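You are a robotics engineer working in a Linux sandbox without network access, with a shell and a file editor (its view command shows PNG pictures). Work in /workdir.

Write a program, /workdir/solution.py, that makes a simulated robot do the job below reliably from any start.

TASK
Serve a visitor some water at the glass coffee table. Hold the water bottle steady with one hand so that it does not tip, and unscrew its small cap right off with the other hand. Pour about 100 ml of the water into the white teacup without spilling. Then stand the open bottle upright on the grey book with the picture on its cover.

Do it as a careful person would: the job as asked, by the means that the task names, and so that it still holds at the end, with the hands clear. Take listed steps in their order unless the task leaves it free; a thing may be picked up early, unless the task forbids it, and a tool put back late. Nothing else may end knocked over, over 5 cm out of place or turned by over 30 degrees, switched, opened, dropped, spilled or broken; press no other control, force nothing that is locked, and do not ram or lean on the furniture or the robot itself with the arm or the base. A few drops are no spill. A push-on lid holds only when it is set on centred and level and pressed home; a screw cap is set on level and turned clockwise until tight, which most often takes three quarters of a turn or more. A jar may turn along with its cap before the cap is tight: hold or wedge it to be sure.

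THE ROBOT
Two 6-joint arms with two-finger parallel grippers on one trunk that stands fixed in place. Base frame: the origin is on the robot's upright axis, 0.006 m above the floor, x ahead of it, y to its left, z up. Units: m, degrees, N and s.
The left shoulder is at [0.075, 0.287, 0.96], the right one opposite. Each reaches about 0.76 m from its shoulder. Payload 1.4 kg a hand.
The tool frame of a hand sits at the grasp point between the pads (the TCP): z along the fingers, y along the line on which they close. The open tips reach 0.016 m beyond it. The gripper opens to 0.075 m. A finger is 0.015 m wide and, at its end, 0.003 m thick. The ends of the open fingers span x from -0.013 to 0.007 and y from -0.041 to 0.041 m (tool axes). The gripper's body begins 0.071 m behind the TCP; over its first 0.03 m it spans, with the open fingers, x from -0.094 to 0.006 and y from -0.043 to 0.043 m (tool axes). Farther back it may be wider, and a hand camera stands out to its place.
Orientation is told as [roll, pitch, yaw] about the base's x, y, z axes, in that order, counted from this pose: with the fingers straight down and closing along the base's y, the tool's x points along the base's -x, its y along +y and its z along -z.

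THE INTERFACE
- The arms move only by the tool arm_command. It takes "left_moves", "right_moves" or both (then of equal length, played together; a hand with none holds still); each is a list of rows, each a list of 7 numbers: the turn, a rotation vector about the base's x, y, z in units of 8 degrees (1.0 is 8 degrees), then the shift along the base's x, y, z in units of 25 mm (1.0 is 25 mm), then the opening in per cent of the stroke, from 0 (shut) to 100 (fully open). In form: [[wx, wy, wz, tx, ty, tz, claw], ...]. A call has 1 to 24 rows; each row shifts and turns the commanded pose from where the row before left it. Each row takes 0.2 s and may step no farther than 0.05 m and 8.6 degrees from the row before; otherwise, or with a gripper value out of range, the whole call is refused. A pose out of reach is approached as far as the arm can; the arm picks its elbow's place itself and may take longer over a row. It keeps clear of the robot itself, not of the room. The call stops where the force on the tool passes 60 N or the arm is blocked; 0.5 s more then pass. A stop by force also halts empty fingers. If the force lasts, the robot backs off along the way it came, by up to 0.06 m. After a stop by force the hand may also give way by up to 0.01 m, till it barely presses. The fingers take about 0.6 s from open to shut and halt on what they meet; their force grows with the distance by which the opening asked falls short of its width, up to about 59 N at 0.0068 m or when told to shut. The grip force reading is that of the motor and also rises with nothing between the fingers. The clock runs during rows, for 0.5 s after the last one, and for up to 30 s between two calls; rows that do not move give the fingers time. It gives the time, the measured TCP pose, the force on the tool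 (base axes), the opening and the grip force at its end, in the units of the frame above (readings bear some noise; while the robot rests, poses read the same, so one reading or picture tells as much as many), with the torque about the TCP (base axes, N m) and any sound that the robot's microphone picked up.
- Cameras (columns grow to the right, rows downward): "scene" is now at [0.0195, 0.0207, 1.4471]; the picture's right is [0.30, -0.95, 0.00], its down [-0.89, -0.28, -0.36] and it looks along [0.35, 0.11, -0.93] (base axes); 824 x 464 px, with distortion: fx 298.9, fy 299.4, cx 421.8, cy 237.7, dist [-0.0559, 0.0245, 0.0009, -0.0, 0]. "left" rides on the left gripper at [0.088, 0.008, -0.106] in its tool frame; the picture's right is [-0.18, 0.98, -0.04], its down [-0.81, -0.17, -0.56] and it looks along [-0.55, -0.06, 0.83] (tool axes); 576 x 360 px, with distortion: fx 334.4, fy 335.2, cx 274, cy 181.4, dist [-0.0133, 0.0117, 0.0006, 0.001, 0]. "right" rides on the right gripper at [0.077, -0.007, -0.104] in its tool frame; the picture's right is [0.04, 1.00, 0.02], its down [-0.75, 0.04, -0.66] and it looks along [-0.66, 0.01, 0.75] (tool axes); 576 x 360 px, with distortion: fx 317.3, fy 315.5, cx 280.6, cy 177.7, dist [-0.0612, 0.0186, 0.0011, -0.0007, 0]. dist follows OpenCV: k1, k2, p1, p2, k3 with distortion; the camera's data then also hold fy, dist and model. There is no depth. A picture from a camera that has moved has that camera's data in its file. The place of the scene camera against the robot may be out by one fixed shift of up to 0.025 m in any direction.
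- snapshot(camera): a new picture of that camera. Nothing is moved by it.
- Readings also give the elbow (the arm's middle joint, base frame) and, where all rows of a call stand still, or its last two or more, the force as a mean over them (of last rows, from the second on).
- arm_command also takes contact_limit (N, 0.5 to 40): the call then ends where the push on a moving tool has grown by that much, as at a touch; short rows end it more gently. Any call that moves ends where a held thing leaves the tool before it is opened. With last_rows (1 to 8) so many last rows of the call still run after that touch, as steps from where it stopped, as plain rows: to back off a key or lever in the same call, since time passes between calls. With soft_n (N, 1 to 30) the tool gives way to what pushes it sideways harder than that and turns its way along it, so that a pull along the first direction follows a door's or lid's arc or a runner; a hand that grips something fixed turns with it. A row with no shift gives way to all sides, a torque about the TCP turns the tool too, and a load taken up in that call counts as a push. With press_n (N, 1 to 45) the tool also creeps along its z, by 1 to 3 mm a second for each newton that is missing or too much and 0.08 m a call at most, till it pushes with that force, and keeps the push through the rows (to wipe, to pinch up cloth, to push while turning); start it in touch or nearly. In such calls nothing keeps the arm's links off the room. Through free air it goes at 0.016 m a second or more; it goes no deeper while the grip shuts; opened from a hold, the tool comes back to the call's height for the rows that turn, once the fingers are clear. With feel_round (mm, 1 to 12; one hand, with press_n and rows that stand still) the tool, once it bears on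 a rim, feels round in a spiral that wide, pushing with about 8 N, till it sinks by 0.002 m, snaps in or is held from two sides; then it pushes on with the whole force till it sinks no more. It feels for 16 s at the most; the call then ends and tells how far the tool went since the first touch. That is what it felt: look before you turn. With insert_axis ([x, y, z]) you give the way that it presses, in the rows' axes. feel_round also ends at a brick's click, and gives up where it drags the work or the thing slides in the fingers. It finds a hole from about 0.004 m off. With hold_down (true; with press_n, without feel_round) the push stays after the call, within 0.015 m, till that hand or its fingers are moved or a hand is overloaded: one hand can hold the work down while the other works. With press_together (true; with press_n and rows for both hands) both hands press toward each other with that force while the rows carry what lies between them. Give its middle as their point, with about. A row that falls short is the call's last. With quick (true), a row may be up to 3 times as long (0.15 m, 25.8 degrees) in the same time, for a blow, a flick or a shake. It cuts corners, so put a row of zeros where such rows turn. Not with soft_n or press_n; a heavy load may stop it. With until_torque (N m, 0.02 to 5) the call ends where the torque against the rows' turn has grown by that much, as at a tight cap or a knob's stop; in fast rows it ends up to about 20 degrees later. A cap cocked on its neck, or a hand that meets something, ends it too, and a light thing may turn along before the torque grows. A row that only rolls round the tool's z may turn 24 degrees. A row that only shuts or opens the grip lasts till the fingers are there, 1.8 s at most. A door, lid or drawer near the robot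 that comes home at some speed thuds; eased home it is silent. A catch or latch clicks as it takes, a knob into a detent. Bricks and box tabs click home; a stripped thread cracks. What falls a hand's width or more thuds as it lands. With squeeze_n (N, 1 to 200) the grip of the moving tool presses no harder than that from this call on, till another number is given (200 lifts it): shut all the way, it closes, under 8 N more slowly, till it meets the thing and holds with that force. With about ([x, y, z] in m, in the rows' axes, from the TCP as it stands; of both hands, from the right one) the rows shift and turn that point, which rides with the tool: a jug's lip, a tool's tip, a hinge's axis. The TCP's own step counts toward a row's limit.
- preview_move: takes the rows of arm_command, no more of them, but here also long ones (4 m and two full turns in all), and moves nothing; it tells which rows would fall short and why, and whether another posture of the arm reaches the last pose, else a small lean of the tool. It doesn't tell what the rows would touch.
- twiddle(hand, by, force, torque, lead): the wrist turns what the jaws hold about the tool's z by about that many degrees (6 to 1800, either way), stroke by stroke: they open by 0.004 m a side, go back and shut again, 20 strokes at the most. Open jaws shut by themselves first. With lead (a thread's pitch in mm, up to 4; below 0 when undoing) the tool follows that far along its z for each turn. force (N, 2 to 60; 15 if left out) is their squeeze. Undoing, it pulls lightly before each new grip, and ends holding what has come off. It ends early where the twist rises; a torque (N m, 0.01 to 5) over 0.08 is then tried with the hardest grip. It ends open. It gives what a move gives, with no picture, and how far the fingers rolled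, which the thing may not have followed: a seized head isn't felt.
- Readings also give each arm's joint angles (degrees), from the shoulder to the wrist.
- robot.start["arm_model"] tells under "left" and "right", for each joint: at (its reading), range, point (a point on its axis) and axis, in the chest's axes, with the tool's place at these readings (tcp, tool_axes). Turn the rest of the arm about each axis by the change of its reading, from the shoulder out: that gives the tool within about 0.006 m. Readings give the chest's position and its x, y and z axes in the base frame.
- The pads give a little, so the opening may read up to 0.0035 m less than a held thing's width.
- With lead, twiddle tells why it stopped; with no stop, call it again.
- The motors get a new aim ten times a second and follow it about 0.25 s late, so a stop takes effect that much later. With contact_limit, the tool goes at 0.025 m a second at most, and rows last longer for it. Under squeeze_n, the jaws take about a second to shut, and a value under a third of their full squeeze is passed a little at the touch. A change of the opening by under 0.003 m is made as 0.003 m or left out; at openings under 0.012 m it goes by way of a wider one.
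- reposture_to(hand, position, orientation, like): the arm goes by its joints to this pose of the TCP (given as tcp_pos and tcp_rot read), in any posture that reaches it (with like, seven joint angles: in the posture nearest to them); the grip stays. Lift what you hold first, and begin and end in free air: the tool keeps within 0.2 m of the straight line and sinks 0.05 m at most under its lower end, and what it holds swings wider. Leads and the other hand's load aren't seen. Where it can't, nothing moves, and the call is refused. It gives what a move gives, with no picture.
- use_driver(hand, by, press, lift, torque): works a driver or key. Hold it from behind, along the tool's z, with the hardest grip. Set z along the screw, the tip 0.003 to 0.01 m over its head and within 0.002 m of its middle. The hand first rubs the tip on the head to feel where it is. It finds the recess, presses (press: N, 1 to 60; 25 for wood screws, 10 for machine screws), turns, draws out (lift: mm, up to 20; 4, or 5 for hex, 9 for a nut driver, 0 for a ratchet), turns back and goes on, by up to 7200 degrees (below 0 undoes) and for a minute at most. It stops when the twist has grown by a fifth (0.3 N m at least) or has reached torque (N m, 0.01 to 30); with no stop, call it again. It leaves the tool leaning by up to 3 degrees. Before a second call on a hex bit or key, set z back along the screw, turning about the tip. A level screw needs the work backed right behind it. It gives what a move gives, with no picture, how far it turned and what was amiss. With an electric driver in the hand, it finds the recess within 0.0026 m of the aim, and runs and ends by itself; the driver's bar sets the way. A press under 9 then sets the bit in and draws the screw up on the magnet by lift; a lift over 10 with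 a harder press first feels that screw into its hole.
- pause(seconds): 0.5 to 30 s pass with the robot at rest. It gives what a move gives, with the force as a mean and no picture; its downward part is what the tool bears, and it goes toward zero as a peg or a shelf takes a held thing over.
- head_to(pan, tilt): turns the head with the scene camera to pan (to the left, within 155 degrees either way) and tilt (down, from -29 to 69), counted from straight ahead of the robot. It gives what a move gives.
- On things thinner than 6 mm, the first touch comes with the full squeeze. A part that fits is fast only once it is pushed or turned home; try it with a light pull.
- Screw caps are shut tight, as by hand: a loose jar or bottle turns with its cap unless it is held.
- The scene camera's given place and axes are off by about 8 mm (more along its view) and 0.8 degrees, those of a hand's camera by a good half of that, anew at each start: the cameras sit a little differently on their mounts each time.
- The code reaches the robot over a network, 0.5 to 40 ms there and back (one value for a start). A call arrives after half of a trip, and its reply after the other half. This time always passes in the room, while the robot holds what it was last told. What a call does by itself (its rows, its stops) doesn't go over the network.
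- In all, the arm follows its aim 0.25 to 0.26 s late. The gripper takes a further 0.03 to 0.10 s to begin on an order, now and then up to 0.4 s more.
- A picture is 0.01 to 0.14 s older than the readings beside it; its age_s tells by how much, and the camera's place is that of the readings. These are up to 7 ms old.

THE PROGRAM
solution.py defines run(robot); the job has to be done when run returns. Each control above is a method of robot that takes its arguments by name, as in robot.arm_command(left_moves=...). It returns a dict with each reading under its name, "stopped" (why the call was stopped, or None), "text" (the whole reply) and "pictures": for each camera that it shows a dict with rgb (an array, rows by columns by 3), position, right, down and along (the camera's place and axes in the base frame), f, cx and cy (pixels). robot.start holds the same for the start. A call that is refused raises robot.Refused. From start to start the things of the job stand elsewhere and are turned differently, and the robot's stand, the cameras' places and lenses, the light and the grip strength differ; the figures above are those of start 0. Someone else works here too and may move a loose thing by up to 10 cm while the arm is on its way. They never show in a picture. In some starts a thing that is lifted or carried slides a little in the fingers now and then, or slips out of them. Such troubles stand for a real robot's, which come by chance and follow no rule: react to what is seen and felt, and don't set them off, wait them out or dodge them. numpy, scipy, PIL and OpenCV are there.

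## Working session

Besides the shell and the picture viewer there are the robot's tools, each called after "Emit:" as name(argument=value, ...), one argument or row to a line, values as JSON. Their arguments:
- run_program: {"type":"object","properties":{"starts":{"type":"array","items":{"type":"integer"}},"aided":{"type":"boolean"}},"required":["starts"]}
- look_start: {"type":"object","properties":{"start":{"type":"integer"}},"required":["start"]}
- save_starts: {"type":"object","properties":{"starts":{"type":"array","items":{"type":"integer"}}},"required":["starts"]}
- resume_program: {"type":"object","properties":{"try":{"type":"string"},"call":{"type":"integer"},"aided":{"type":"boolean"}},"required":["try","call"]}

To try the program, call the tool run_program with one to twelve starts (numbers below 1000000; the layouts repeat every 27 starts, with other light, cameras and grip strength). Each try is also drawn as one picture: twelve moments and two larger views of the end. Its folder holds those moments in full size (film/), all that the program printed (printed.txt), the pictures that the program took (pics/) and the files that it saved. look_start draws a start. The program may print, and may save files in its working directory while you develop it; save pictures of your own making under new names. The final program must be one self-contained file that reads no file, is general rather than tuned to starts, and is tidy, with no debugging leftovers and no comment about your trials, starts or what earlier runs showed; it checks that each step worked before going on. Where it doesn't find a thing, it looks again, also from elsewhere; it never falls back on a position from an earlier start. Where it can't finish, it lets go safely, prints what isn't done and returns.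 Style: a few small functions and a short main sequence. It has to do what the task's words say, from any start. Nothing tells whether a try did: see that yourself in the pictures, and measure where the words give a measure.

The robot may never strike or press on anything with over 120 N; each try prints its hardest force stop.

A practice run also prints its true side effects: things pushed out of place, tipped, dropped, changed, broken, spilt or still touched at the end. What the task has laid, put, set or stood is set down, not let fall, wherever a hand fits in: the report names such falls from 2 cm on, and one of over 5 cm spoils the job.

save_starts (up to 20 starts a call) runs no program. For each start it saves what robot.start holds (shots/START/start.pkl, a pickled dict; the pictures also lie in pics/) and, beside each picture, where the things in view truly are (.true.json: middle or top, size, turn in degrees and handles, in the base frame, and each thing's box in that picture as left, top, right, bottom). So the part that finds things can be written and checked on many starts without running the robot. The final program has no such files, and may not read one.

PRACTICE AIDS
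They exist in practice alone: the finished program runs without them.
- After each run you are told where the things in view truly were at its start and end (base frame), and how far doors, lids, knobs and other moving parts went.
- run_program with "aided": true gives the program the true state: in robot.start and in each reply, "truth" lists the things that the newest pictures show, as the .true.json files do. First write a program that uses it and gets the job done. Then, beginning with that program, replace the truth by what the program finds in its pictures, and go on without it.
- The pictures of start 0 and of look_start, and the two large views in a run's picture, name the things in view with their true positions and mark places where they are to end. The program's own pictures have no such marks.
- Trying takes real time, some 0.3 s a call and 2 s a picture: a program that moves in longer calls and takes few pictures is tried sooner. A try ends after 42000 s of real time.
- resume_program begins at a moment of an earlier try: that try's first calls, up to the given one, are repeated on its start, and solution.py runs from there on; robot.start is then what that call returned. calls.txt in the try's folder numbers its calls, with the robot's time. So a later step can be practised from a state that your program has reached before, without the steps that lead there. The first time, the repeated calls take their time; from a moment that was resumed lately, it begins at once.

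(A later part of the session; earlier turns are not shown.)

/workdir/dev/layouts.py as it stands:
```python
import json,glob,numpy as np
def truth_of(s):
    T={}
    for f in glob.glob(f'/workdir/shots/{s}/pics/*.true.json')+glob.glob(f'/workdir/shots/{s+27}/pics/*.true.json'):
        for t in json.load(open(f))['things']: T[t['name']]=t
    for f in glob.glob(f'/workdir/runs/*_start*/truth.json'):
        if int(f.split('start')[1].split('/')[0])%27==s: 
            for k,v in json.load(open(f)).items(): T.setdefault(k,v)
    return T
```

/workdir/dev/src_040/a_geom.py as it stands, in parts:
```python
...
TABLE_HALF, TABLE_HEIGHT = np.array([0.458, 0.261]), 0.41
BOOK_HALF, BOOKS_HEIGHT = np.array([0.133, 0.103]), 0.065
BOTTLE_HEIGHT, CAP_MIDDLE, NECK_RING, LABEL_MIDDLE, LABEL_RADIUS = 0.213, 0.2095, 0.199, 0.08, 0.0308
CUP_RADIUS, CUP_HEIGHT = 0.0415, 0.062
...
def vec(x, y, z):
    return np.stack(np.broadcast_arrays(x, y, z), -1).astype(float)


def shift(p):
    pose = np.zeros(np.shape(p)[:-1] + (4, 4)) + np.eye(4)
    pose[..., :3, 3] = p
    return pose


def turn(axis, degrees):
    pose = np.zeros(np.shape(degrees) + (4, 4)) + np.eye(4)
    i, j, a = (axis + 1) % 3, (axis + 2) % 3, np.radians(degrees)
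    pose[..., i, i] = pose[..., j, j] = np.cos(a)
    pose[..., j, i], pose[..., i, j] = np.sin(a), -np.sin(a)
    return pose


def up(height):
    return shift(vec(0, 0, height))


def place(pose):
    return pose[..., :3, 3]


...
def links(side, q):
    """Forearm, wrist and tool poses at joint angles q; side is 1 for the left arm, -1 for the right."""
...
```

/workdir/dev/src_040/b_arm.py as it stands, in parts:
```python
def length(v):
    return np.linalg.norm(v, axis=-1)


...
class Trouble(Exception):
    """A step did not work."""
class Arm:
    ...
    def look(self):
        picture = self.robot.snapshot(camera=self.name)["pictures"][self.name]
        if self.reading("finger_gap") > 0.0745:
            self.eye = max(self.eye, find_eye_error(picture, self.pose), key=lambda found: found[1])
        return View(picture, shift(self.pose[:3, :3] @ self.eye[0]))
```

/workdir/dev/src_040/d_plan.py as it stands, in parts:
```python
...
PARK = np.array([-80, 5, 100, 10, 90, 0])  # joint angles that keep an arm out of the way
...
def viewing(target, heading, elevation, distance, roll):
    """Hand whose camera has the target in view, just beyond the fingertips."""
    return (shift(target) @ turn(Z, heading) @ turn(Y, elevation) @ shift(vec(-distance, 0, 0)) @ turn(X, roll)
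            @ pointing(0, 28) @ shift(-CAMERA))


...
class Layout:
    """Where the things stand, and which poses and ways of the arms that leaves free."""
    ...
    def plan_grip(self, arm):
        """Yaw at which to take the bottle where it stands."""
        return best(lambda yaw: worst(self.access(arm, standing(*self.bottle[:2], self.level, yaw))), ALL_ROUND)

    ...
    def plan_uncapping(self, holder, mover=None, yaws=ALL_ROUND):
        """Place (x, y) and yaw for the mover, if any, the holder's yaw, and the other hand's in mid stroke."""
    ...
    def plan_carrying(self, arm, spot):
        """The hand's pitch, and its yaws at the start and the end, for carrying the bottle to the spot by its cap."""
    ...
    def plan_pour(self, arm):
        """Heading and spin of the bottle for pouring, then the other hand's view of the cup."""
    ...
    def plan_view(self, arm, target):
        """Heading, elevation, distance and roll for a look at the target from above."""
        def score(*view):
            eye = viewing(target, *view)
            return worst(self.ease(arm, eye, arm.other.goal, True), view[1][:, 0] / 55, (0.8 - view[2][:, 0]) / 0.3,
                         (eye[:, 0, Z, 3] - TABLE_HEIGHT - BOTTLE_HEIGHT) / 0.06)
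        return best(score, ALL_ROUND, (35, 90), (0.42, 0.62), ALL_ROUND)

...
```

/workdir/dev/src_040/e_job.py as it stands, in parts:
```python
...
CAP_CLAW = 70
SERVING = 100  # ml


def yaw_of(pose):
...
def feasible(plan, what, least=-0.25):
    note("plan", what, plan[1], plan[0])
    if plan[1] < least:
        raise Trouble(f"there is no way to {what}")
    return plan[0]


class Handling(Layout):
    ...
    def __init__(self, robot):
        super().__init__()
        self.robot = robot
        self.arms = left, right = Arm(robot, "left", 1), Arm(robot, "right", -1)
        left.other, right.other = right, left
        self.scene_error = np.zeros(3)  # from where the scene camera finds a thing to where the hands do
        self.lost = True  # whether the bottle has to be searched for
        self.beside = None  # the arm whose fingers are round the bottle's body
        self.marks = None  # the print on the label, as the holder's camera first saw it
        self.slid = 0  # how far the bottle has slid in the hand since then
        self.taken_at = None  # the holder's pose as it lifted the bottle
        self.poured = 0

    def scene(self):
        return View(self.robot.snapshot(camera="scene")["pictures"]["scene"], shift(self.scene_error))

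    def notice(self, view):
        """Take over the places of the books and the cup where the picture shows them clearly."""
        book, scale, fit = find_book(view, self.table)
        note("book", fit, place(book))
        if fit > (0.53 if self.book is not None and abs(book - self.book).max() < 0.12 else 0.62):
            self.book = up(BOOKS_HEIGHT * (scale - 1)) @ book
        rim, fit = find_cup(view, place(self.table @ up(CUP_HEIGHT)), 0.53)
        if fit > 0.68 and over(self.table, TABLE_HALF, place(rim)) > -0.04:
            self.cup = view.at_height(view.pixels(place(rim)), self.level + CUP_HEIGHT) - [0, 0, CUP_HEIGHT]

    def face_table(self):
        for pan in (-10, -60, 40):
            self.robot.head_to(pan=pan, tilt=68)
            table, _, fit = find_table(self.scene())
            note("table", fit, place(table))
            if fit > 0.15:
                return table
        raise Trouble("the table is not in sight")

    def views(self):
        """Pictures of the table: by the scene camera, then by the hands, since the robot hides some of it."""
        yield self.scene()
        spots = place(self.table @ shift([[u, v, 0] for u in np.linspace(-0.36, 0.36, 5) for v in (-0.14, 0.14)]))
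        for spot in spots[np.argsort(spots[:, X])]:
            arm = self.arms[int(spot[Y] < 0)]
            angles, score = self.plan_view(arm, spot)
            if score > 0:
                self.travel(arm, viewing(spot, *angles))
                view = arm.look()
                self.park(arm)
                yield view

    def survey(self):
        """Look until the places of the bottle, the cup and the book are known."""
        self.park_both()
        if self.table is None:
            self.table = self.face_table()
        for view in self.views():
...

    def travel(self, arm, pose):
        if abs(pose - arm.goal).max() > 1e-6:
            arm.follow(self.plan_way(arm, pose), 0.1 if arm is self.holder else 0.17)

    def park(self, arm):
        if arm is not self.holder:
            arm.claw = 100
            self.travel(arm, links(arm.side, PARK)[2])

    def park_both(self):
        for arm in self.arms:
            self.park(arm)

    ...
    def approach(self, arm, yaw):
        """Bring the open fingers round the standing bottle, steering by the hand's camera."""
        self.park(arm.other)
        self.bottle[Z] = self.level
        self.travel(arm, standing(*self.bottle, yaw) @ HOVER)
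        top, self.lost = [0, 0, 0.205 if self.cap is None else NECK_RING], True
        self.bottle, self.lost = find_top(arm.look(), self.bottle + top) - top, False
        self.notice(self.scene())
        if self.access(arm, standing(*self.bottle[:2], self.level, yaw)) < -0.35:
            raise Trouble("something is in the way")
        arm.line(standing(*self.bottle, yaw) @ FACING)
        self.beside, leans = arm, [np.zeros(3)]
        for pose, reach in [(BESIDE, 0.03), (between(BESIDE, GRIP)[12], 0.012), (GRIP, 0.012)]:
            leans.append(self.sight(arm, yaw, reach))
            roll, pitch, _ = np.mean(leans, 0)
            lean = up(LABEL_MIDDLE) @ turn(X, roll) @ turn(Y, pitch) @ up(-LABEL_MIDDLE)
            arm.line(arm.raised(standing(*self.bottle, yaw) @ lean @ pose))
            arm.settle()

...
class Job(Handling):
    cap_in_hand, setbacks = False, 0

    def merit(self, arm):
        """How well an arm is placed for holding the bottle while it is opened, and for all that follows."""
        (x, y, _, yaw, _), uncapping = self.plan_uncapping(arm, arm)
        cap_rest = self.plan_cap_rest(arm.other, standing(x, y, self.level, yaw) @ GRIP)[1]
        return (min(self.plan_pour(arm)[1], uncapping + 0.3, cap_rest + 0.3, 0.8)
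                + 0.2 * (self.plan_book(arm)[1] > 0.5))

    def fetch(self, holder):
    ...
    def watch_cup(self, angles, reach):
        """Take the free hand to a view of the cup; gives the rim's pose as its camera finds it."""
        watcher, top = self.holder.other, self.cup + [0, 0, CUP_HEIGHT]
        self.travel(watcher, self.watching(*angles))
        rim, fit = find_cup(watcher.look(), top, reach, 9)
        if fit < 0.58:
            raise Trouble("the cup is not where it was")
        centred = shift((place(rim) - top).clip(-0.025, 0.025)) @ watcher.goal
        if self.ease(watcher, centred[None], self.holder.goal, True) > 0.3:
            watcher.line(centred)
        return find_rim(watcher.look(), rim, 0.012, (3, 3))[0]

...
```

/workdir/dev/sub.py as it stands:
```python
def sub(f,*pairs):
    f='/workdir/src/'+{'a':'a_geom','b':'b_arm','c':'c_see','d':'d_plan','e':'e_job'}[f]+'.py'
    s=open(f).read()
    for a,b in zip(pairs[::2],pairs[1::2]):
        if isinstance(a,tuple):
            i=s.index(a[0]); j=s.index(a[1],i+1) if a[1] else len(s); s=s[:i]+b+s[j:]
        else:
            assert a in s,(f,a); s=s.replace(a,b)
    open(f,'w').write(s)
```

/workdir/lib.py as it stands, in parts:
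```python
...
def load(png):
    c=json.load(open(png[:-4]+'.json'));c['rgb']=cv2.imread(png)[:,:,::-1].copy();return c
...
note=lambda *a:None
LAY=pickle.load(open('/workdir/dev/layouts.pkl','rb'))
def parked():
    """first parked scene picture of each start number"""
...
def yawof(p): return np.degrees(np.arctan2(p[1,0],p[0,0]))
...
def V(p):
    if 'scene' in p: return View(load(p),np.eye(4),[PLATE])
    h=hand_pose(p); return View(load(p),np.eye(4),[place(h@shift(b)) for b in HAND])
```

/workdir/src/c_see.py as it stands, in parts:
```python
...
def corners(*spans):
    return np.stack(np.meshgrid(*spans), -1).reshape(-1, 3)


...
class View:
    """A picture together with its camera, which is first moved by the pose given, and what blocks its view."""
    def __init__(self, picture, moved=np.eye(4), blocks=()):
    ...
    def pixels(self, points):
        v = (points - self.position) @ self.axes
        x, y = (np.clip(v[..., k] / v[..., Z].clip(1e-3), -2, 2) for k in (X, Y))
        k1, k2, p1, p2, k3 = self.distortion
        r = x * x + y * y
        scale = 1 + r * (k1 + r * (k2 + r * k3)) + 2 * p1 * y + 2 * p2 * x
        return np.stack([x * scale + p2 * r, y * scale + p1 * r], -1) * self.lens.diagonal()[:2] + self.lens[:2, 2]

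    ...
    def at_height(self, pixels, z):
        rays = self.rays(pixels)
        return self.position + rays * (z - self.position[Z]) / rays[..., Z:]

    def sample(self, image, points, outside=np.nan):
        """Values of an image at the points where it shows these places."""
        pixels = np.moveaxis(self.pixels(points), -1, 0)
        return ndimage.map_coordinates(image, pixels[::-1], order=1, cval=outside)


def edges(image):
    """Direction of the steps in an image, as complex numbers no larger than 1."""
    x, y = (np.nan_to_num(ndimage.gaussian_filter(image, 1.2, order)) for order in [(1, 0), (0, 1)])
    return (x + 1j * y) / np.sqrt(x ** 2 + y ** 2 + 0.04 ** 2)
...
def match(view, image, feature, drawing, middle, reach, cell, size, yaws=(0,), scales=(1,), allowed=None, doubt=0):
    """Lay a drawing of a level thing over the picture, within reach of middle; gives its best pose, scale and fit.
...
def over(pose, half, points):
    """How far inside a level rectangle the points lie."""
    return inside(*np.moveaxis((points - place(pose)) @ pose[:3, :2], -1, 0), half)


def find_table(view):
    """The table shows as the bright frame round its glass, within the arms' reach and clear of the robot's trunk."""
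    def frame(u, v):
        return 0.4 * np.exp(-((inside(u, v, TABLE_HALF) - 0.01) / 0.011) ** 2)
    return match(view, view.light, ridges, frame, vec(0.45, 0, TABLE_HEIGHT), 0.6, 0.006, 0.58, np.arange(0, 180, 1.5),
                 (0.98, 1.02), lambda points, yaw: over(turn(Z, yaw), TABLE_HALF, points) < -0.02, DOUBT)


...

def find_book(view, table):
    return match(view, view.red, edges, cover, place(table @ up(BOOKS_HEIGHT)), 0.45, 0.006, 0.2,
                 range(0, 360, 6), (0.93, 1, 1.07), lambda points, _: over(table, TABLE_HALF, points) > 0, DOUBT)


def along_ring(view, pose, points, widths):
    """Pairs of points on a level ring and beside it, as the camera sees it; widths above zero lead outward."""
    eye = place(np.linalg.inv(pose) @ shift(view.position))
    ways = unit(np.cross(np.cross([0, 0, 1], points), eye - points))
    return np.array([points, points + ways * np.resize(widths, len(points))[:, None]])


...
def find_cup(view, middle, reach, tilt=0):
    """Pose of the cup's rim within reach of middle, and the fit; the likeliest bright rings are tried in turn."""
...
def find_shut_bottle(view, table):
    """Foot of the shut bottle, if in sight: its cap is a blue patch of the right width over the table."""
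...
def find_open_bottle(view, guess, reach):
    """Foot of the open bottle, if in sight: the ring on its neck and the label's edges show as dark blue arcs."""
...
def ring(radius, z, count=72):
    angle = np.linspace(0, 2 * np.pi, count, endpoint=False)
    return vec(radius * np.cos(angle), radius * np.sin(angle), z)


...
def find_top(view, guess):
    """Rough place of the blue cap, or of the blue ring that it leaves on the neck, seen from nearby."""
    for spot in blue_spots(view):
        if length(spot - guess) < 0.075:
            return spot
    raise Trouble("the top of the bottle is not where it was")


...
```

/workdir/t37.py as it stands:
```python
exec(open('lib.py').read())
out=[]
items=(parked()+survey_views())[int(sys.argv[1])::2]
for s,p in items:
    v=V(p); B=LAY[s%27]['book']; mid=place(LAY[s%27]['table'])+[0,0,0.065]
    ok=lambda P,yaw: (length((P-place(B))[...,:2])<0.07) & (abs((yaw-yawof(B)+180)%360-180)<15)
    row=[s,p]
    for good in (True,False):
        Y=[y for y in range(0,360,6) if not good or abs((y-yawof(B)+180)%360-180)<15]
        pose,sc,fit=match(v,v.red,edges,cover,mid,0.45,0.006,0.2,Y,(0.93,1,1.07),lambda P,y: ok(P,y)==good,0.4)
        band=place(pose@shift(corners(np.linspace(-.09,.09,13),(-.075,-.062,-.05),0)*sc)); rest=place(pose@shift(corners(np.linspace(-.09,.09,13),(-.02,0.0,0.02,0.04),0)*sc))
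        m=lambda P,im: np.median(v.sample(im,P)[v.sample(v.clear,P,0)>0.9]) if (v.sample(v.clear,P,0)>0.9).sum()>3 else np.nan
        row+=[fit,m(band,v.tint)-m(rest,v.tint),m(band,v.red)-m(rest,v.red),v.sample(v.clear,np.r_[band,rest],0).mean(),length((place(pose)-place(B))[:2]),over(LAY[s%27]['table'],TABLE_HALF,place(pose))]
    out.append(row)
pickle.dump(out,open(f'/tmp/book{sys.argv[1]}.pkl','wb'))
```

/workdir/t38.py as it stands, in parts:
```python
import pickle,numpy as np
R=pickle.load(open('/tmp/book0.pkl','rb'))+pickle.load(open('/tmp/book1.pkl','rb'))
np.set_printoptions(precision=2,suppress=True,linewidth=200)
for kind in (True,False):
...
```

```bash
cd /workdir && nproc && sed -i 's/        Y=\[y for/        YS=[y for/; s/0.2,Y,(0.93/0.2,YS,(0.93/' t37.py && (OMP_NUM_THREADS=1 python t37.py 0 > /tmp/b0.txt 2>&1 & OMP_NUM_THREADS=1 python t37.py 1 > /tmp/b1.txt 2>&1; wait); tail -3 /tmp/b0.txt /tmp/b1.txt; python t38.py
```

```text
2
scene 52
 vis 0.9 50 fit [0.68 0.74 0.83 0.95] tint [0.07 0.11 0.16 0.21] red [-0.51 -0.42 -0.1 ] err [0.02 0.05]
  false 014_start24/pics/009_scene.png [ 0.7  -0.03 -0.18  1.    0.09  0.14] true [ 0.86  0.2  -0.45  1.  ]
  false 040_start113/pics/014_scene.png [0.66  nan  nan 0.61 0.04 0.23] true [ 0.88  0.15 -0.38  1.  ]
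  false 013_start6/pics/009_scene.png [ 0.64 -0.06 -1.25  1.    0.06  0.2 ] true [ 0.9   0.18 -0.46  1.  ]
  false 040_start114/pics/011_scene.png [ 0.63 -0.03 -1.38  1.    0.06  0.2 ] true [ 0.94  0.18 -0.43  1.  ]
  false 014_start15/pics/008_scene.png [ 0.63  0.02 -1.12  1.    0.07  0.17] true [ 0.91  0.18 -0.41  1.  ]
  false 040_start123/pics/014_scene.png [ 0.61 -0.01 -1.16  1.    0.09  0.16] true [ 0.91  0.19 -0.4   1.  ]
hand 169
 vis 0.1 18 fit [0.42 0.44 0.5  0.64] tint [0.16 0.16 0.18 0.19] red [-0.61 -0.56 -0.4 ] err [0.02 0.07]
 vis 0.3 22 fit [0.44 0.47 0.56 0.75] tint [0.13 0.15 0.18 0.2 ] red [-0.5  -0.4  -0.08] err [0.02 0.04]
 vis 0.5 16 fit [0.46 0.49 0.58 0.76] tint [0.14 0.16 0.18 0.2 ] red [-0.5  -0.42 -0.3 ] err [0.02 0.07]
 vis 0.7 23 fit [0.41 0.46 0.61 0.75] tint [0.13 0.13 0.16 0.23] red [-0.69 -0.45 -0.3 ] err [0.02 0.04]
 vis 0.9 12 fit [0.41 0.52 0.64 0.81] tint [0.14 0.15 0.18 0.2 ] red [-0.56 -0.44 -0.36] err [0.01 0.03]
  false 040_start108/pics/023_right.png [ 0.64 -0.   -1.23  0.94  0.06  0.2 ] true [ 0.73  0.2  -0.46  0.92]
  false 013_start1/pics/018_right.png [ 0.61 -0.   -1.15  1.    0.08  0.2 ] true [ 0.71  0.23 -0.48  0.84]
  false 025_start2/pics/012_right.png [ 0.59  0.   -0.35  0.73  0.07  0.19] true [ 0.76  0.2  -0.43  0.64]
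  false 040_start110/pics/113_right.png [ 0.58  0.08 -1.17  1.    0.17  0.08] true [ 0.75  0.19 -0.42  0.44]
  false 025_start0/pics/037_right.png [ 0.58 -0.18  0.65  0.21  0.03  0.24] true [0.64  nan  nan 0.11]
  false 038_start76/pics/082_right.png [ 0.58  0.03 -1.18  0.84  0.11  0.22] true [0.58  nan  nan 0.31]
  false teal 014_start14/pics/015_right.png [ 0.56  0.2  -0.55  0.86  0.08  0.19] true [ 0.7   0.22 -0.51  0.8 ]
  false teal 038_start76/pics/050_right.png [ 0.54  0.17 -0.55  0.62  0.11  0.14] true [ 0.6   0.18 -0.3   0.58]
  false teal 040_start130/pics/159_right.png [ 0.53  0.17 -0.28  0.42  0.02  0.25] true [ 0.6   0.18 -0.26  0.39]
  false teal 040_start130/pics/169_right.png [ 0.52  0.17 -0.38  1.    0.11  0.14] true [ 0.72  0.18 -0.43  0.75]
  false teal 040_start130/pics/072_right.png [ 0.52  0.17 -0.39  1.    0.11  0.14] true [ 0.69  0.17 -0.42  0.76]
  false teal 038_start76/pics/113_right.png [ 0.52  0.18 -0.35  0.6   0.02  0.24] true [ 0.59  0.18 -0.3   0.6 ]tail: option used in invalid context -- 3
```

```bash
cd /workdir && cat > t39.py <<'E'
import pickle,numpy as np
R=pickle.load(open('/tmp/book0.pkl','rb'))+pickle.load(open('/tmp/book1.pkl','rb'))
np.set_printoptions(precision=2,suppress=True,linewidth=200)
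A=np.array([r[2:] for r in R],float)
win=A[:,0]>=A[:,6]
print('false winners')
for k in np.argsort(-A[:,6]*~win)[:22]: print(R[k][1][5:],A[k,6:],'true',A[k,:4])
print('true winners low')
for k in np.argsort(A[:,0]+9*~win)[:22]: print(R[k][1][5:],A[k,:6],'false',A[k,6:8])
print('scene low tint')
for k in np.argsort(np.nan_to_num(A[:,1],nan=9)+9*~win)[:5]: print(R[k][1][5:],A[k,:6])
print('layout 2')
for k,r in sorted(enumerate(R),key=lambda x:x[1][1]):
    if r[0]%27==2 and A[k,0]>0.5 and '040' in r[1] and int(r[1].split('/')[-1][:3])<70: print(r[1][5:],A[k,:6],A[k,6:8])
E
python t39.py
```

```text
false winners
040_start130/pics/139_right.png [ 0.56 -0.02 -1.06  1.    0.12  0.24] true [ 0.55  0.13 -0.08  0.32]
014_start25/pics/015_right.png [ 0.55 -0.04 -1.35  0.59  0.03  0.24] true [0.53  nan  nan 0.  ]
040_start125/pics/055_right.png [ 0.53  0.05 -1.36  1.    0.18  0.07] true [ 0.51  0.16 -0.43  0.45]
013_start9/pics/015_right.png [0.53 0.01 0.07 0.45 0.21 0.11] true [ 0.51  0.2  -0.5   0.51]
040_start125/pics/144_right.png [0.52  nan  nan 0.03 0.04 0.26] true [0.48  nan  nan 0.15]
040_start125/pics/232_right.png [ 0.51  0.06 -0.69  1.    0.21  0.21] true [0.49  nan  nan 0.18]
014_start15/pics/014_right.png [ 0.51  0.   -0.01  0.74  0.24  0.08] true [0.45  nan  nan 0.  ]
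014_start24/pics/015_right.png [ 0.5   0.04 -0.6   0.9   0.25  0.06] true [0.47  nan  nan 0.08]
013_start6/pics/018_right.png [ 0.5   0.06 -0.29  0.45  0.12  0.19] true [0.48  nan  nan 0.  ]
038_start76/pics/061_right.png [ 0.49  0.04 -0.81  0.47  0.33  0.2 ] true [ 0.41  0.19 -0.46  0.89]
038_start76/pics/227_right.png [ 0.49  0.06 -0.83  0.48  0.33  0.2 ] true [ 0.41  0.18 -0.45  0.91]
014_start23/pics/018_left.png [ 0.49 -0.03 -0.26  0.36  0.49  0.11] true [0.4 nan nan 0. ]
021_start0/pics/039_right.png [0.49  nan  nan 0.36 0.06 0.21] true [ 0.49  0.19 -0.5   0.31]
040_start130/pics/043_right.png [0.49  nan  nan 0.21 0.04 0.25] true [0.45  nan  nan 0.18]
040_start125/pics/201_right.png [ 0.48  0.01 -0.09  0.58  0.29  0.05] true [0.43  nan  nan 0.  ]
040_start110/pics/083_right.png [0.48  nan  nan 0.24 0.06 0.21] true [ 0.46  0.2  -0.37  0.56]
040_start130/pics/083_right.png [ 0.48  0.06 -0.77  0.4   0.33  0.19] true [ 0.43  0.17 -0.43  0.87]
013_start7/pics/022_left.png [ 0.48  0.06 -0.9   0.59  0.43  0.16] true [0.4 nan nan 0. ]
038_start76/pics/202_right.png [ 0.48  0.02 -0.5   0.5   0.38  0.15] true [ 0.46  0.16 -0.41  0.47]
038_start76/pics/028_right.png [ 0.48 -0.   -0.23  0.76  0.31  0.21] true [ 0.45  0.13 -0.3   0.79]
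040_start125/pics/128_right.png [0.48  nan  nan 0.34 0.38 0.11] true [0.41  nan  nan 0.09]
040_start125/pics/216_right.png [0.48  nan  nan 0.34 0.37 0.12] true [0.41  nan  nan 0.06]
true winners low
038_start76/pics/194_right.png [0.43  nan  nan 0.03 0.04 0.25] false [0.43  nan]
038_start76/pics/142_right.png [0.44  nan  nan 0.04 0.04 0.25] false [0.44  nan]
014_start13/pics/014_right.png [ 0.44  0.16 -0.38  0.42  0.02  0.26] false [0.44  nan]
038_start76/pics/168_right.png [0.46  nan  nan 0.21 0.02 0.22] false [0.45  nan]
038_start76/pics/219_right.png [0.46  nan  nan 0.2  0.02 0.22] false [0.46  nan]
013_start1/pics/015_right.png [0.46  nan  nan 0.14 0.06 0.22] false [0.45  nan]
040_start110/pics/066_right.png [0.47  nan  nan 0.41 0.01 0.25] false [0.46 0.11]
040_start130/pics/189_right.png [ 0.47  0.18 -0.43  0.71  0.02  0.23] false [0.47  nan]
013_start5/pics/023_left.png [ 0.48  0.19 -0.31  0.48  0.02  0.25] false [0.46 0.01]
040_start130/pics/063_right.png [ 0.48  0.18 -0.42  0.44  0.03  0.22] false [ 0.47 -0.01]
013_start17/pics/019_right.png [ 0.5   0.2  -0.33  0.4   0.04  0.21] false [0.43 0.11]
040_start130/pics/032_right.png [ 0.5   0.14 -0.44  0.85  0.02  0.26] false [0.48  nan]
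040_start125/pics/112_right.png [0.5   nan  nan 0.12 0.03 0.25] false [0.49  nan]
025_start0/pics/031_right.png [ 0.5   0.17 -0.69  0.89  0.01  0.26] false [0.43 0.16]
013_start8/pics/015_right.png [0.51  nan  nan 0.27 0.05 0.25] false [ 0.47 -0.01]
040_start108/pics/032_right.png [ 0.51  0.14 -0.49  0.82  0.    0.26] false [0.46 0.11]
040_start130/pics/094_right.png [ 0.52  0.18 -0.44  0.9   0.02  0.24] false [0.5 nan]
040_start130/pics/179_right.png [ 0.52  0.18 -0.44  0.6   0.02  0.22] false [0.47  nan]
014_start21/pics/018_left.png [0.52  nan  nan 0.17 0.06 0.22] false [0.49 0.01]
013_start3/pics/021_left.png [0.52  nan  nan 0.24 0.03 0.25] false [0.5 nan]
025_start0/pics/018_right.png [ 0.53  0.13 -0.52  0.85  0.02  0.25] false [0.52 0.02]
013_start8/pics/018_right.png [0.54  nan  nan 0.   0.02 0.2 ] false [0.48  nan]
scene low tint
040_start108/pics/012_scene.png [ 0.78  0.07 -0.41  1.    0.04  0.23]
013_start10/pics/010_scene.png [ 0.7   0.07 -0.1   1.    0.02  0.24]
013_start0/pics/009_scene.png [ 0.76  0.08 -0.4   1.    0.03  0.24]
038_start64/pics/014_scene.png [ 0.74  0.09 -0.2   1.    0.01  0.24]
040_start131/pics/012_scene.png [ 0.82  0.11 -0.13  1.    0.01  0.26]
layout 2
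040_start110/pics/017_right.png [ 0.67  0.2  -0.45  0.47  0.02  0.24] [ 0.57 -0.03]
040_start110/pics/023_right.png [ 0.58  0.18 -0.39  0.56  0.01  0.26] [0.49  nan]
040_start110/pics/030_right.png [ 0.63  0.2  -0.39  0.7   0.03  0.24] [0.52 0.1 ]
040_start110/pics/039_right.png [ 0.62  0.18 -0.36  0.93  0.01  0.26] [ 0.49 -0.01]
040_start110/pics/048_right.png [ 0.63  0.2  -0.41  0.77  0.01  0.26] [ 0.5  -0.02]
```

```bash
cd /workdir && python - <<'E'
exec(open('dev/sub.py').read())
sub('c',
"(0.98, 1.02), lambda points, yaw: over(turn(Z, yaw), TABLE_HALF, points) < -0.02, DOUBT)",
"(0.97, 0.99, 1.01, 1.03), lambda points, yaw: over(turn(Z, yaw), TABLE_HALF, points) < -0.02, 0.2)",
("def find_book","def along_ring"),
'''def find_book(view, table):
    """Pose and scale of the grey book's cover, and the fit, which also counts how teal its band is."""
    pose, scale, fit = match(view, view.red, edges, cover, place(table @ up(BOOKS_HEIGHT)), 0.45, 0.006, 0.2,
                             range(0, 360, 6), (0.93, 1, 1.07), lambda at, _: over(table, TABLE_HALF, at) > 0, 0.4)
    pairs = corners(np.linspace(-0.09, 0.09, 13), (-0.013, 0, 0.013), 0) + vec(0, [[-0.062], [-0.01]], 0)
    pairs = place(pose @ shift(pairs * scale))
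    band, beside = view.sample(view.tint, pairs[:, view.sample(view.clear, pairs, 0).min(0) > 0.9])
    return pose, scale, fit + np.median(np.r_[band - beside, np.zeros(4)])


''')
E
cat > t40.py <<'E'
exec(open('lib.py').read())
for s,p in parked()[int(sys.argv[1])::2]:
    v=V(p); L=LAY[s%27]; t=time.time(); T,sc,fit=find_table(v); t=time.time()-t
    B,bs,bf=find_book(v,T)
    e=length((place(T)-place(L['table']))[:2]); a=abs((yawof(T)-yawof(L['table'])+90)%180-90)
    print(f"{s}:{fit:.2f}{'' if e<0.04 and a<3 else ' BAD %.2f %.0f'%(e,a)} b{bf:.2f}{'' if length((place(B)-place(L['book']))[:2])<0.05 else '!'}",end='; ',flush=True)
print(t)
E
(OMP_NUM_THREADS=1 python t40.py 0 > /tmp/b0.txt 2>&1 & OMP_NUM_THREADS=1 python t40.py 1 > /tmp/b1.txt 2>&1; wait); cat /tmp/b0.txt /tmp/b1.txt
```

```text
0:0.42 b0.84; 2:0.46 b0.43!; 4:0.55 b0.98; 6:0.58 b1.08; 8:0.69 b1.06; 10:0.49 b0.75; 12:0.65 b1.04; 14:0.55 b0.96; 16:0.53 b0.98; 18:0.58 b0.98; 20:0.60 b1.08; 22:0.52 b1.07; 24:0.73 b1.06; 26:0.64 b1.03; 55:0.49 b1.04; 58:0.40 b1.05; 62:0.46 b0.96; 66:0.49 b0.97; 70:0.59 b0.94; 76:0.49 b0.86; 108:0.49 b0.84; 113:0.47 b1.02; 116:0.35 b0.97; 119:0.60 b1.03; 125:0.34 b0.86; 130:0.46 b0.97; 11.014043092727661
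1:0.55 b1.08; 3:0.54 b1.11; 5:0.49 b0.81; 7:0.68 b0.88; 9:0.56 b0.86; 11:0.50 b0.96; 13:0.58 b1.05; 15:0.71 b1.09; 17:0.48 b0.94; 19:0.48 b0.97; 21:0.53 b0.97; 23:0.57 b0.93; 25:0.45 b0.99; 30:0.69 b1.09; 57:0.65 b1.01; 61:0.60 b1.00; 64:0.50 b0.81; 68:0.51 b0.92; 73:0.55 b1.02; 79:0.52 b1.04; 110:0.41 b0.47!; 114:0.62 b1.08; 117:0.56 b0.89; 123:0.66 b1.08; 129:0.65 b1.00; 131:0.39 b0.92; 11.165307998657227
```

```bash
cd /workdir && python - <<'E'
exec(open('dev/sub.py').read())
sub('b',"return View(picture, shift(self.pose[:3, :3] @ self.eye[0]))",
"return View(picture, shift(self.pose[:3, :3] @ self.eye[0]), [place(self.pose @ shift(part)) for part in HAND])")
sub('e',
"        self.lost = True  # whether the bottle has to be searched for\n","        self.lost = set(THINGS)  # what has to be searched for\n",
"SERVING = 100  # ml\n","SERVING = 100  # ml\nTHINGS = (\"book\", \"cup\", \"bottle\")\n",
("    def scene(self):","    def travel("),
'''    def scene(self):
        return View(self.robot.snapshot(camera="scene")["pictures"]["scene"], shift(self.scene_error), [PLATE])

    def book_in(self, view):
        book, scale, fit = find_book(view, self.table)
        note("book", fit, place(book))
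        unmoved = self.book is not None and abs(book - self.book).max() < 0.12
        return up(BOOKS_HEIGHT * (scale - 1)) @ book if fit > (0.62 if unmoved else 0.69) else None

    def cup_in(self, view):
        rim, fit = find_cup(view, place(self.table @ up(CUP_HEIGHT)), 0.53)
        top = view.at_height(view.pixels(place(rim)), self.level + CUP_HEIGHT)
        return top - [0, 0, CUP_HEIGHT] if fit > 0.68 and over(self.table, TABLE_HALF, place(rim)) > -0.04 else None

    def bottle_in(self, view):
        if self.cap is None:
            return find_shut_bottle(view, self.table)
        return find_open_bottle(view, vec(*self.bottle[:2], self.level), 0.14)

    def notice(self, view, things=THINGS[:2]):
        """Take over the places of those things that the picture shows clearly."""
        for thing in things:
            found = {"book": self.book_in, "cup": self.cup_in, "bottle": self.bottle_in}[thing](view)
            if found is not None:
                setattr(self, thing, found)
                self.lost = self.lost - {thing}

    def face_table(self):
        for pan in (-10, -60, 40):
            self.robot.head_to(pan=pan, tilt=68)
            table, _, fit = find_table(self.scene())
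            note("table", fit, place(table))
            if fit > 0.29 - 0.02 * self.setbacks:
                return table
        raise Trouble("the table is not in sight")

    def look_at(self, spot):
        arm = self.arms[int(spot[Y] < 0)]
        self.park(arm.other)
        self.travel(arm, viewing(spot, *feasible(self.plan_view(arm, spot), "look there", 0)))
        return arm.look()

    def survey(self):
        """Find the things by the scene camera; the hands look for what it misses, where least has been seen."""
        self.park_both()
        if self.table is None:
            self.table = self.face_table()
        view = self.scene()
        self.notice(view, THINGS)
        spots = place(self.table @ shift(corners(np.linspace(-0.39, 0.39, 7), (-0.18, 0, 0.18), CUP_HEIGHT)))
        seen = 2 * view.shows(spots)
        for _ in range(14):
            if not self.lost:
                return self.park_both()
            least = seen.argmin()
            seen[least] += 0.7
            with suppress(Trouble):
                view = self.look_at(spots[least])
                self.notice(view, self.lost)
                seen += view.shows(spots)
        missed, self.lost = self.lost, {thing for thing in THINGS if getattr(self, thing) is None}
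        raise Trouble("not in sight: the " + " and the ".join(missed))

''',
'''        top, self.lost = [0, 0, 0.205 if self.cap is None else NECK_RING], True
        self.bottle, self.lost = find_top(arm.look(), self.bottle + top) - top, False
''',
'''        top, self.lost = [0, 0, 0.205 if self.cap is None else NECK_RING], {"bottle"}
        self.bottle, self.lost = find_top(arm.look(), self.bottle + top) - top, set()
''',
'''        if fit < 0.58:
            raise Trouble("the cup is not where it was")''',
'''        if fit < 0.58:
            self.lost = {"cup"}
            raise Trouble("the cup is not where it was")''',
"    cap_in_hand, setbacks = False, 0\n","    cap_in_hand = False\n",
"        self.poured = 0\n\n    def scene","        self.poured = self.setbacks = 0\n\n    def scene")
sub('c','''        return ndimage.map_coordinates(image, pixels[::-1], order=1, cval=outside)
''','''        return ndimage.map_coordinates(image, pixels[::-1], order=1, cval=outside)

    def shows(self, spots):
        """How fully the picture shows each of these places with what is near it, from 0 to 1."""
        return self.sample(self.clear, spots[:, None] + ring(0.07, 0, 12), 0).mean(-1) ** 2
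''')
E
for s in 110 131; do echo == $s; cat runs/040_start$s/printed.txt | cut -c1-200 | head -20; ls runs/040_start$s; done; python - <<'E'
exec(open('/workdir/lib.py').read())
for k in range(27):
    L=LAY[k]; print(k,'T',place(L['table']).round(2),round(yawof(L['table'])),'B',np.round(L['bottle'],3)[:2],'C',np.round(L['cup'],3)[:2],'K',place(L['book']).round(3)[:2],round(yawof(L['book'])))
E
```

```text
== 110
Trouble while opening the bottle: the bottle, the cup or the book is not in sight
Trouble while opening the bottle: the left arm cannot reach that far
Trouble while opening the bottle: the left arm cannot reach that far
Trouble while opening the bottle: the left arm cannot reach that far
Trouble while opening the bottle: the left arm cannot reach that far
Trouble while opening the bottle: the left arm cannot reach that far
Trouble while opening the bottle: the left arm cannot reach that far
Trouble while opening the bottle: the left arm cannot reach that far
The cup holds about 0 ml. Not done: opening the bottle, pouring the water, standing the bottle on the book
calls.txt
film
film.png
pics
printed.txt
solution.py
== 131
Trouble while opening the bottle: the bottle has slipped in the hand
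Trouble while opening the bottle: something is in the way
Trouble while opening the bottle: something is in the way
Trouble while opening the bottle: something is in the way
Trouble while opening the bottle: something is in the way
Trouble while opening the bottle: something is in the way
Trouble while opening the bottle: something is in the way
Trouble while opening the bottle: something is in the way
The cup holds about 0 ml. Not done: opening the bottle, pouring the water, standing the bottle on the book
calls.txt
film
film.png
pics
printed.txt
solution.py
0 T [ 0.37 -0.18  0.41] -94 B [ 0.359 -0.099] C [0.262 0.246] K [ 0.361 -0.368] -94
1 T [ 0.52 -0.03  0.4 ] -96 B [0.441 0.131] C [0.468 0.294] K [ 0.522 -0.213] 159
2 T [ 0.19 -0.41  0.41] -136 B [ 0.286 -0.32 ] C [ 0.358 -0.012] K [ 0.061 -0.542] 39
3 T [0.56 0.08 0.42] 96 B [0.595 0.195] C [0.491 0.398] K [ 0.612 -0.088] 30
4 T [ 0.54 -0.16  0.4 ] 87 B [0.589 0.15 ] C [0.361 0.131] K [ 0.5  -0.33] -161
5 T [ 0.38 -0.13  0.41] -96 B [ 0.456 -0.027] C [0.373 0.271] K [ 0.37  -0.315] 84
6 T [0.59 0.13 0.4 ] 94 B [0.592 0.211] C [0.36  0.401] K [ 0.591 -0.026] 105
7 T [ 0.57 -0.18  0.42] -93 B [ 0.558 -0.009] C [0.446 0.101] K [ 0.6   -0.313] 3
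8 T [ 0.55 -0.3   0.42] -92 B [ 0.425 -0.175] C [0.466 0.076] K [ 0.586 -0.479] 168
9 T [ 0.53 -0.24  0.41] -87 B [ 0.331 -0.068] C [0.416 0.058] K [ 0.547 -0.454] -102
10 T [ 0.46 -0.11  0.41] -87 B [0.523 0.134] C [0.377 0.189] K [ 0.474 -0.328] -81
11 T [ 0.51 -0.    0.4 ] -85 B [0.504 0.102] C [0.442 0.364] K [ 0.545 -0.194] 75
12 T [ 0.57 -0.02  0.42] 86 B [0.551 0.058] C [0.538 0.337] K [ 0.565 -0.228] -145
13 T [0.58 0.03 0.41] 90 B [0.421 0.181] C [0.496 0.346] K [ 0.594 -0.131] 90
14 T [ 0.53 -0.36  0.41] 84 B [ 0.5   -0.263] C [ 0.352 -0.059] K [ 0.511 -0.51 ] -163
15 T [ 0.66 -0.11  0.41] 93 B [ 0.577 -0.043] C [0.522 0.248] K [ 0.694 -0.282] -37
16 T [ 0.61 -0.22  0.4 ] 92 B [ 0.488 -0.051] C [0.431 0.173] K [ 0.648 -0.377] -33
17 T [0.4  0.   0.42] 96 B [ 0.492 -0.127] C [ 0.574 -0.248] K [0.364 0.173] 96
18 T [ 0.59 -0.23  0.41] -93 B [ 0.517 -0.121] C [0.535 0.096] K [ 0.55  -0.404] -23
19 T [ 0.49 -0.1   0.41] -83 B [ 0.417 -0.033] C [0.467 0.207] K [ 0.535 -0.252] 134
20 T [ 0.52 -0.08  0.4 ] -89 B [0.502 0.05 ] C [0.409 0.198] K [ 0.515 -0.276] -152
21 T [ 0.57 -0.11  0.41] 92 B [0.598 0.086] C [0.465 0.211] K [ 0.598 -0.298] 104
22 T [ 0.45 -0.18  0.41] -96 B [ 0.516 -0.039] C [0.269 0.054] K [ 0.452 -0.324] 105
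23 T [ 0.53 -0.38  0.4 ] 88 B [ 0.461 -0.185] C [0.393 0.024] K [ 0.511 -0.515] -153
24 T [ 0.65 -0.2   0.41] 84 B [ 0.597 -0.136] C [0.617 0.127] K [ 0.654 -0.378] -95
25 T [ 0.51 -0.35  0.42] 86 B [ 0.39  -0.248] C [ 0.355 -0.078] K [ 0.503 -0.529] 44
26 T [ 0.59 -0.16  0.42] -94 B [0.532 0.028] C [0.6  0.18] K [ 0.568 -0.328] 128
```

```bash
cd /workdir && ./build.sh && sed -n 20,100p src/e_job.py | cut -c1-140 | head -30; cat dev/aid.py; cat dev/show.py; grep -n "class\|def " t3[01].py t2[5-9].py | head -30
```

```text
    return plan[0]


class Handling(Layout):
    """Looking round, and taking, carrying and standing the bottle."""

    def __init__(self, robot):
        super().__init__()
        self.robot = robot
        self.arms = left, right = Arm(robot, "left", 1), Arm(robot, "right", -1)
        left.other, right.other = right, left
        self.scene_error = np.zeros(3)  # from where the scene camera finds a thing to where the hands do
        self.lost = set(THINGS)  # what has to be searched for
        self.beside = None  # the arm whose fingers are round the bottle's body
        self.marks = None  # the print on the label, as the holder's camera first saw it
        self.slid = 0  # how far the bottle has slid in the hand since then
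        self.taken_at = None  # the holder's pose as it lifted the bottle
        self.poured = self.setbacks = 0

    def scene(self):
        return View(self.robot.snapshot(camera="scene")["pictures"]["scene"], shift(self.scene_error), [PLATE])

    def book_in(self, view):
        book, scale, fit = find_book(view, self.table)
        note("book", fit, place(book))
        unmoved = self.book is not None and abs(book - self.book).max() < 0.12
        return up(BOOKS_HEIGHT * (scale - 1)) @ book if fit > (0.62 if unmoved else 0.69) else None

    def cup_in(self, view):
        rim, fit = find_cup(view, place(self.table @ up(CUP_HEIGHT)), 0.53)


import pickle as _pk, sys as _sys, time as _time
np.set_printoptions(precision=4, suppress=True, linewidth=200)
_LOG = []; _NOTES = open("notes.txt", "w")
def note(*a):
    print(len(_LOG), *[round(float(x), 4) if isinstance(x, (float, np.floating)) else np.round(x, 4) if isinstance(x, (list, tuple)) else x for x in a], file=_NOTES, flush=True)
_run = run
class _Proxy:
    def __init__(s, r): s._r = r; s.start = r.start; s.Refused = r.Refused
    def __getattr__(s, n):
        def call(**kw):
            f = _sys._getframe(1); st = []; me = f.f_locals.get("self"); loc = {}
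            while f and f.f_code.co_name != "run":
                st.append(f.f_code.co_name)
                loc.update({k: np.array(v) for k, v in f.f_locals.items() if k in ("tilt", "heading", "spin", "foot", "cap")})
                job = f.f_locals.get("self"); f = f.f_back
            r = getattr(s._r, n)(**kw)
            e = dict(call=n, stack=st, loc=loc, reply={k: v for k, v in r.items() if k != "pictures"}, kw={k: v for k, v in kw.items()}, cpu=_time.process_time())
            if isinstance(me, Arm): e.update(arm=me.name, goal=me.goal, aim=me.aim, pose=me.pose, eye=getattr(me, "eye", None), other=me.other and me.other.pose, load=me.load)
            if isinstance(job, Layout): e.update(world={k: None if getattr(job, k, None) is None else np.array(getattr(job, k)) for k in ("table", "book", "bottle", "cup", "scene_error")})
            _LOG.append(e)
            if r.get("stopped") or any(w in r.get("text", "") for w in ("leant", "sound", "out of reach", "short")):
                note("!!", r.get("stopped"), [l for l in r["text"].split("\n") if not l.startswith(("left_", "right_", "chest", "head", "clock")) and "allow a turn" not in l].__repr__())
            return r
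        return call
def run(robot):
    try: _run(_Proxy(robot))
    finally: _pk.dump(_LOG, open("log.pkl", "wb"))
exec(open('/workdir/lib.py').read())
L=pickle.load(open(sys.argv[1]+'/log.pkl','rb')); a,b=(int(sys.argv[2]),int(sys.argv[3])) if len(sys.argv)>2 else (1,len(L))
for i in range(a,min(b,len(L))+1):
    e=L[i-1]; T={t['name']:t for t in e['reply'].get('truth',[])}; o=f"{i} {'/'.join(e['stack'][:3][::-1])} t{e['reply'].get('clock','')}"
    if 'arm' in e and e['call']=='arm_command':
        n=e['arm']; sd=1 if n=='left' else -1; r=e['reply']; p=shift(r[n+'_tcp_pos']); p[:3,:3]=Rotation.from_euler('xyz',r[n+'_tcp_rot'],degrees=True).as_matrix()*[-1,1,-1]
        o+=f" {n[0]} err{(place(p-e['goal'])*1000).round(0).astype(int)} dq{(joints(sd,p)-joints(sd,e['goal'])).round(1)} gap{r[n+'_finger_gap']}"
    if 'water bottle' in T: t=T['water bottle']; o+=f" B{t['centre']} t{t['tilt']} y{t['yaw']:.0f}"
    if 'lid' in T and 'unscrew' in e['stack']: o+=f" L{T['lid']['centre'][2]} y{T['lid']['yaw']:.0f}"
    print(o.replace('  ',' '))
t31.py:2:def note(*a): pass
t31.py:9:class A: pass
t25.py:2:def note(*a): pass
t26.py:2:def note(*a): pass
t26.py:3:def find_bottle(view, table):
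t26.py:5:    def fit(feet):
t26.py:14:def one(d):
t27.py:2:def note(*a): pass
t27.py:3:def cands(view,table,b):
t27.py:9:def one(d):
t28.py:2:def note(*a): pass
t28.py:3:def cands(view,z,b):
t28.py:9:def one(d):
t29.py:2:def note(*a): pass
t29.py:3:def one(d):
```

```bash
cd /workdir && cat >> lib.py <<'E'
class _A: pass
def fake(k,bottle=None,cup=None):
    """a Job without a robot, at the true layout k"""
    L=LAY[k]; j=Job.__new__(Job); Layout.__init__(j); j.setbacks=0
    j.table=L['table'].copy(); j.book=L['book'].copy(); z=j.table[2,3]
    j.bottle=vec(*(bottle if bottle is not None else L['bottle'][:2]),z); j.cup=vec(*(cup if cup is not None else L['cup'][:2]),z)
    j.arms=[]
    for n,s in (('left',1),('right',-1)):
        a=_A(); a.name=n; a.side=s; a.offset=vec(0.01,0.011*s,0); a.goal=links(s,PARK)[2]; j.arms.append(a)
    j.arms[0].other,j.arms[1].other=j.arms[::-1]
    return j
E
cat > t41.py <<'E'
exec(open('lib.py').read())
np.set_printoptions(precision=2)
for k,b,c in [(2,None,None),(23,(0.349,-0.103),(0.405,0.029)),(23,None,None)]:
    j=fake(k,b,c); print('layout',k,j.bottle)
    for a in j.arms:
        print(' ',a.name,'merit %.2f'%j.merit(a),'pour %.2f'%j.plan_pour(a)[1],'grip',j.plan_grip(a),'here',j.plan_uncapping(a))
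        e=j.plan_uncapping(a,a); print('     else',e,'by other',j.plan_uncapping(a,a.other),'carry',[j.plan_carrying(m,vec(*e[0][:2],j.level)) for m in j.arms])
E
python t41.py; grep -n "" runs/040_start131/calls.txt | sed -n '1,3p' | cut -c1-200
```

```text
layout 2 [ 0.29 -0.32  0.41]
  left merit 0.38 pour 1.04 grip (array([-116.97]), np.float64(-12.297117433233401)) here (array([   0.29,   -0.32, -104.95, -116.94,   22.79]), np.float64(-11.777901966911195))
     else (array([  0.26,  -0.09, -91.38, -91.94,  42.67]), np.float64(0.14083395751822858)) by other (array([  0.27,  -0.09, 104.79, -88.95,  80.93]), np.float64(0.10911391700211864)) carry [(array([ 35.  , -81.06, -80.82]), np.float64(-2.163532332710169)), (array([ 51.35,  82.24, 109.45]), np.float64(0.06040097244043178))]
  right merit 0.01 pour 1.04 grip (array([-63.74]), np.float64(-1.0368110650122626)) here (array([  0.29,  -0.32,  68.13,  53.67, -70.62]), np.float64(-10.775232310535046))
     else (array([  0.38,  -0.11,  98.01,  75.71, -60.45]), np.float64(-0.18626465967904515)) by other (array([   0.41,   -0.08, -100.69,   85.93,  -61.65]), np.float64(-0.3745938337254788)) carry [(array([ 35.  , -80.84, -81.14]), np.float64(-2.163411851568982)), (array([49.8 , 80.63, 75.97]), np.float64(0.07226028809755439))]
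layout 23 [ 0.35 -0.1   0.41]
  left merit 0.49 pour 1.03 grip (array([-67.43]), np.float64(0.21062309320071682)) here (array([   0.35,   -0.1 , -156.66,  -67.45,   73.49]), np.float64(0.21943942956062296))
     else (array([  0.34,  -0.07, -72.18, -72.32,  53.57]), np.float64(0.1530176438834847)) by other (array([  0.34,  -0.1 , 102.15, -69.42,  36.14]), np.float64(0.25922998493525434)) carry [(array([ 67.89, -62.15, -62.26]), np.float64(1.0744383547572276)), (array([80.  , 95.83, 95.81]), np.float64(1.08180937333048))]
  right merit 0.43 pour 1.04 grip (array([89.5]), np.float64(0.833942904665296)) here (array([   0.35,   -0.1 ,   58.52,  -20.36, -111.39]), np.float64(-0.3655499407452171))
     else (array([  0.39,  -0.08,  76.62,  76.49, -58.18]), np.float64(0.17901269504506137)) by other (array([  0.39,  -0.08, -48.07,  79.86, -59.92]), np.float64(0.07847134349443889)) carry [(array([ 64.87, -61.89, -61.84]), np.float64(1.0726316264218028)), (array([80.  , 80.12, 80.12]), np.float64(1.0818158940041656))]
layout 23 [ 0.46 -0.18  0.41]
  left merit 0.32 pour 1.04 grip (array([-62.8]), np.float64(-6.773682558052789)) here (array([  0.46,  -0.18,  22.51, -62.79,  70.79]), np.float64(-6.432832131642725))
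     else (array([  0.34,  -0.09, -67.78, -68.92,  74.59]), np.float64(0.025079310128813426)) by other (array([  0.34,  -0.09,  89.63, -68.83,  18.2 ]), np.float64(0.08928699861043449)) carry [(array([ 38.79, -51.21, -54.99]), np.float64(0.717582971747839)), (array([80.  , 68.39, 68.37]), np.float64(1.0818128243145564))]
  right merit 0.24 pour 1.03 grip (array([-29.28]), np.float64(0.9298609130409057)) here (array([  0.46,  -0.18,  75.44, -30.58, -51.42]), np.float64(-4.833628352390052))
     else (array([  0.39,  -0.09,  94.44,  76.94, -53.28]), np.float64(0.11364928007302624)) by other (array([   0.38,   -0.08,  -48.34,  -19.01, -107.98]), np.float64(-0.0599407950227838)) carry [(array([ 38.82, -49.46, -50.61]), np.float64(0.7187763545659541)), (array([80.  , 28.56, 28.54]), np.float64(1.0818104394751449))]
1:1 0.0 s snapshot
2:2 0.1 s snapshot
3:3 0.1 s preview_move
```

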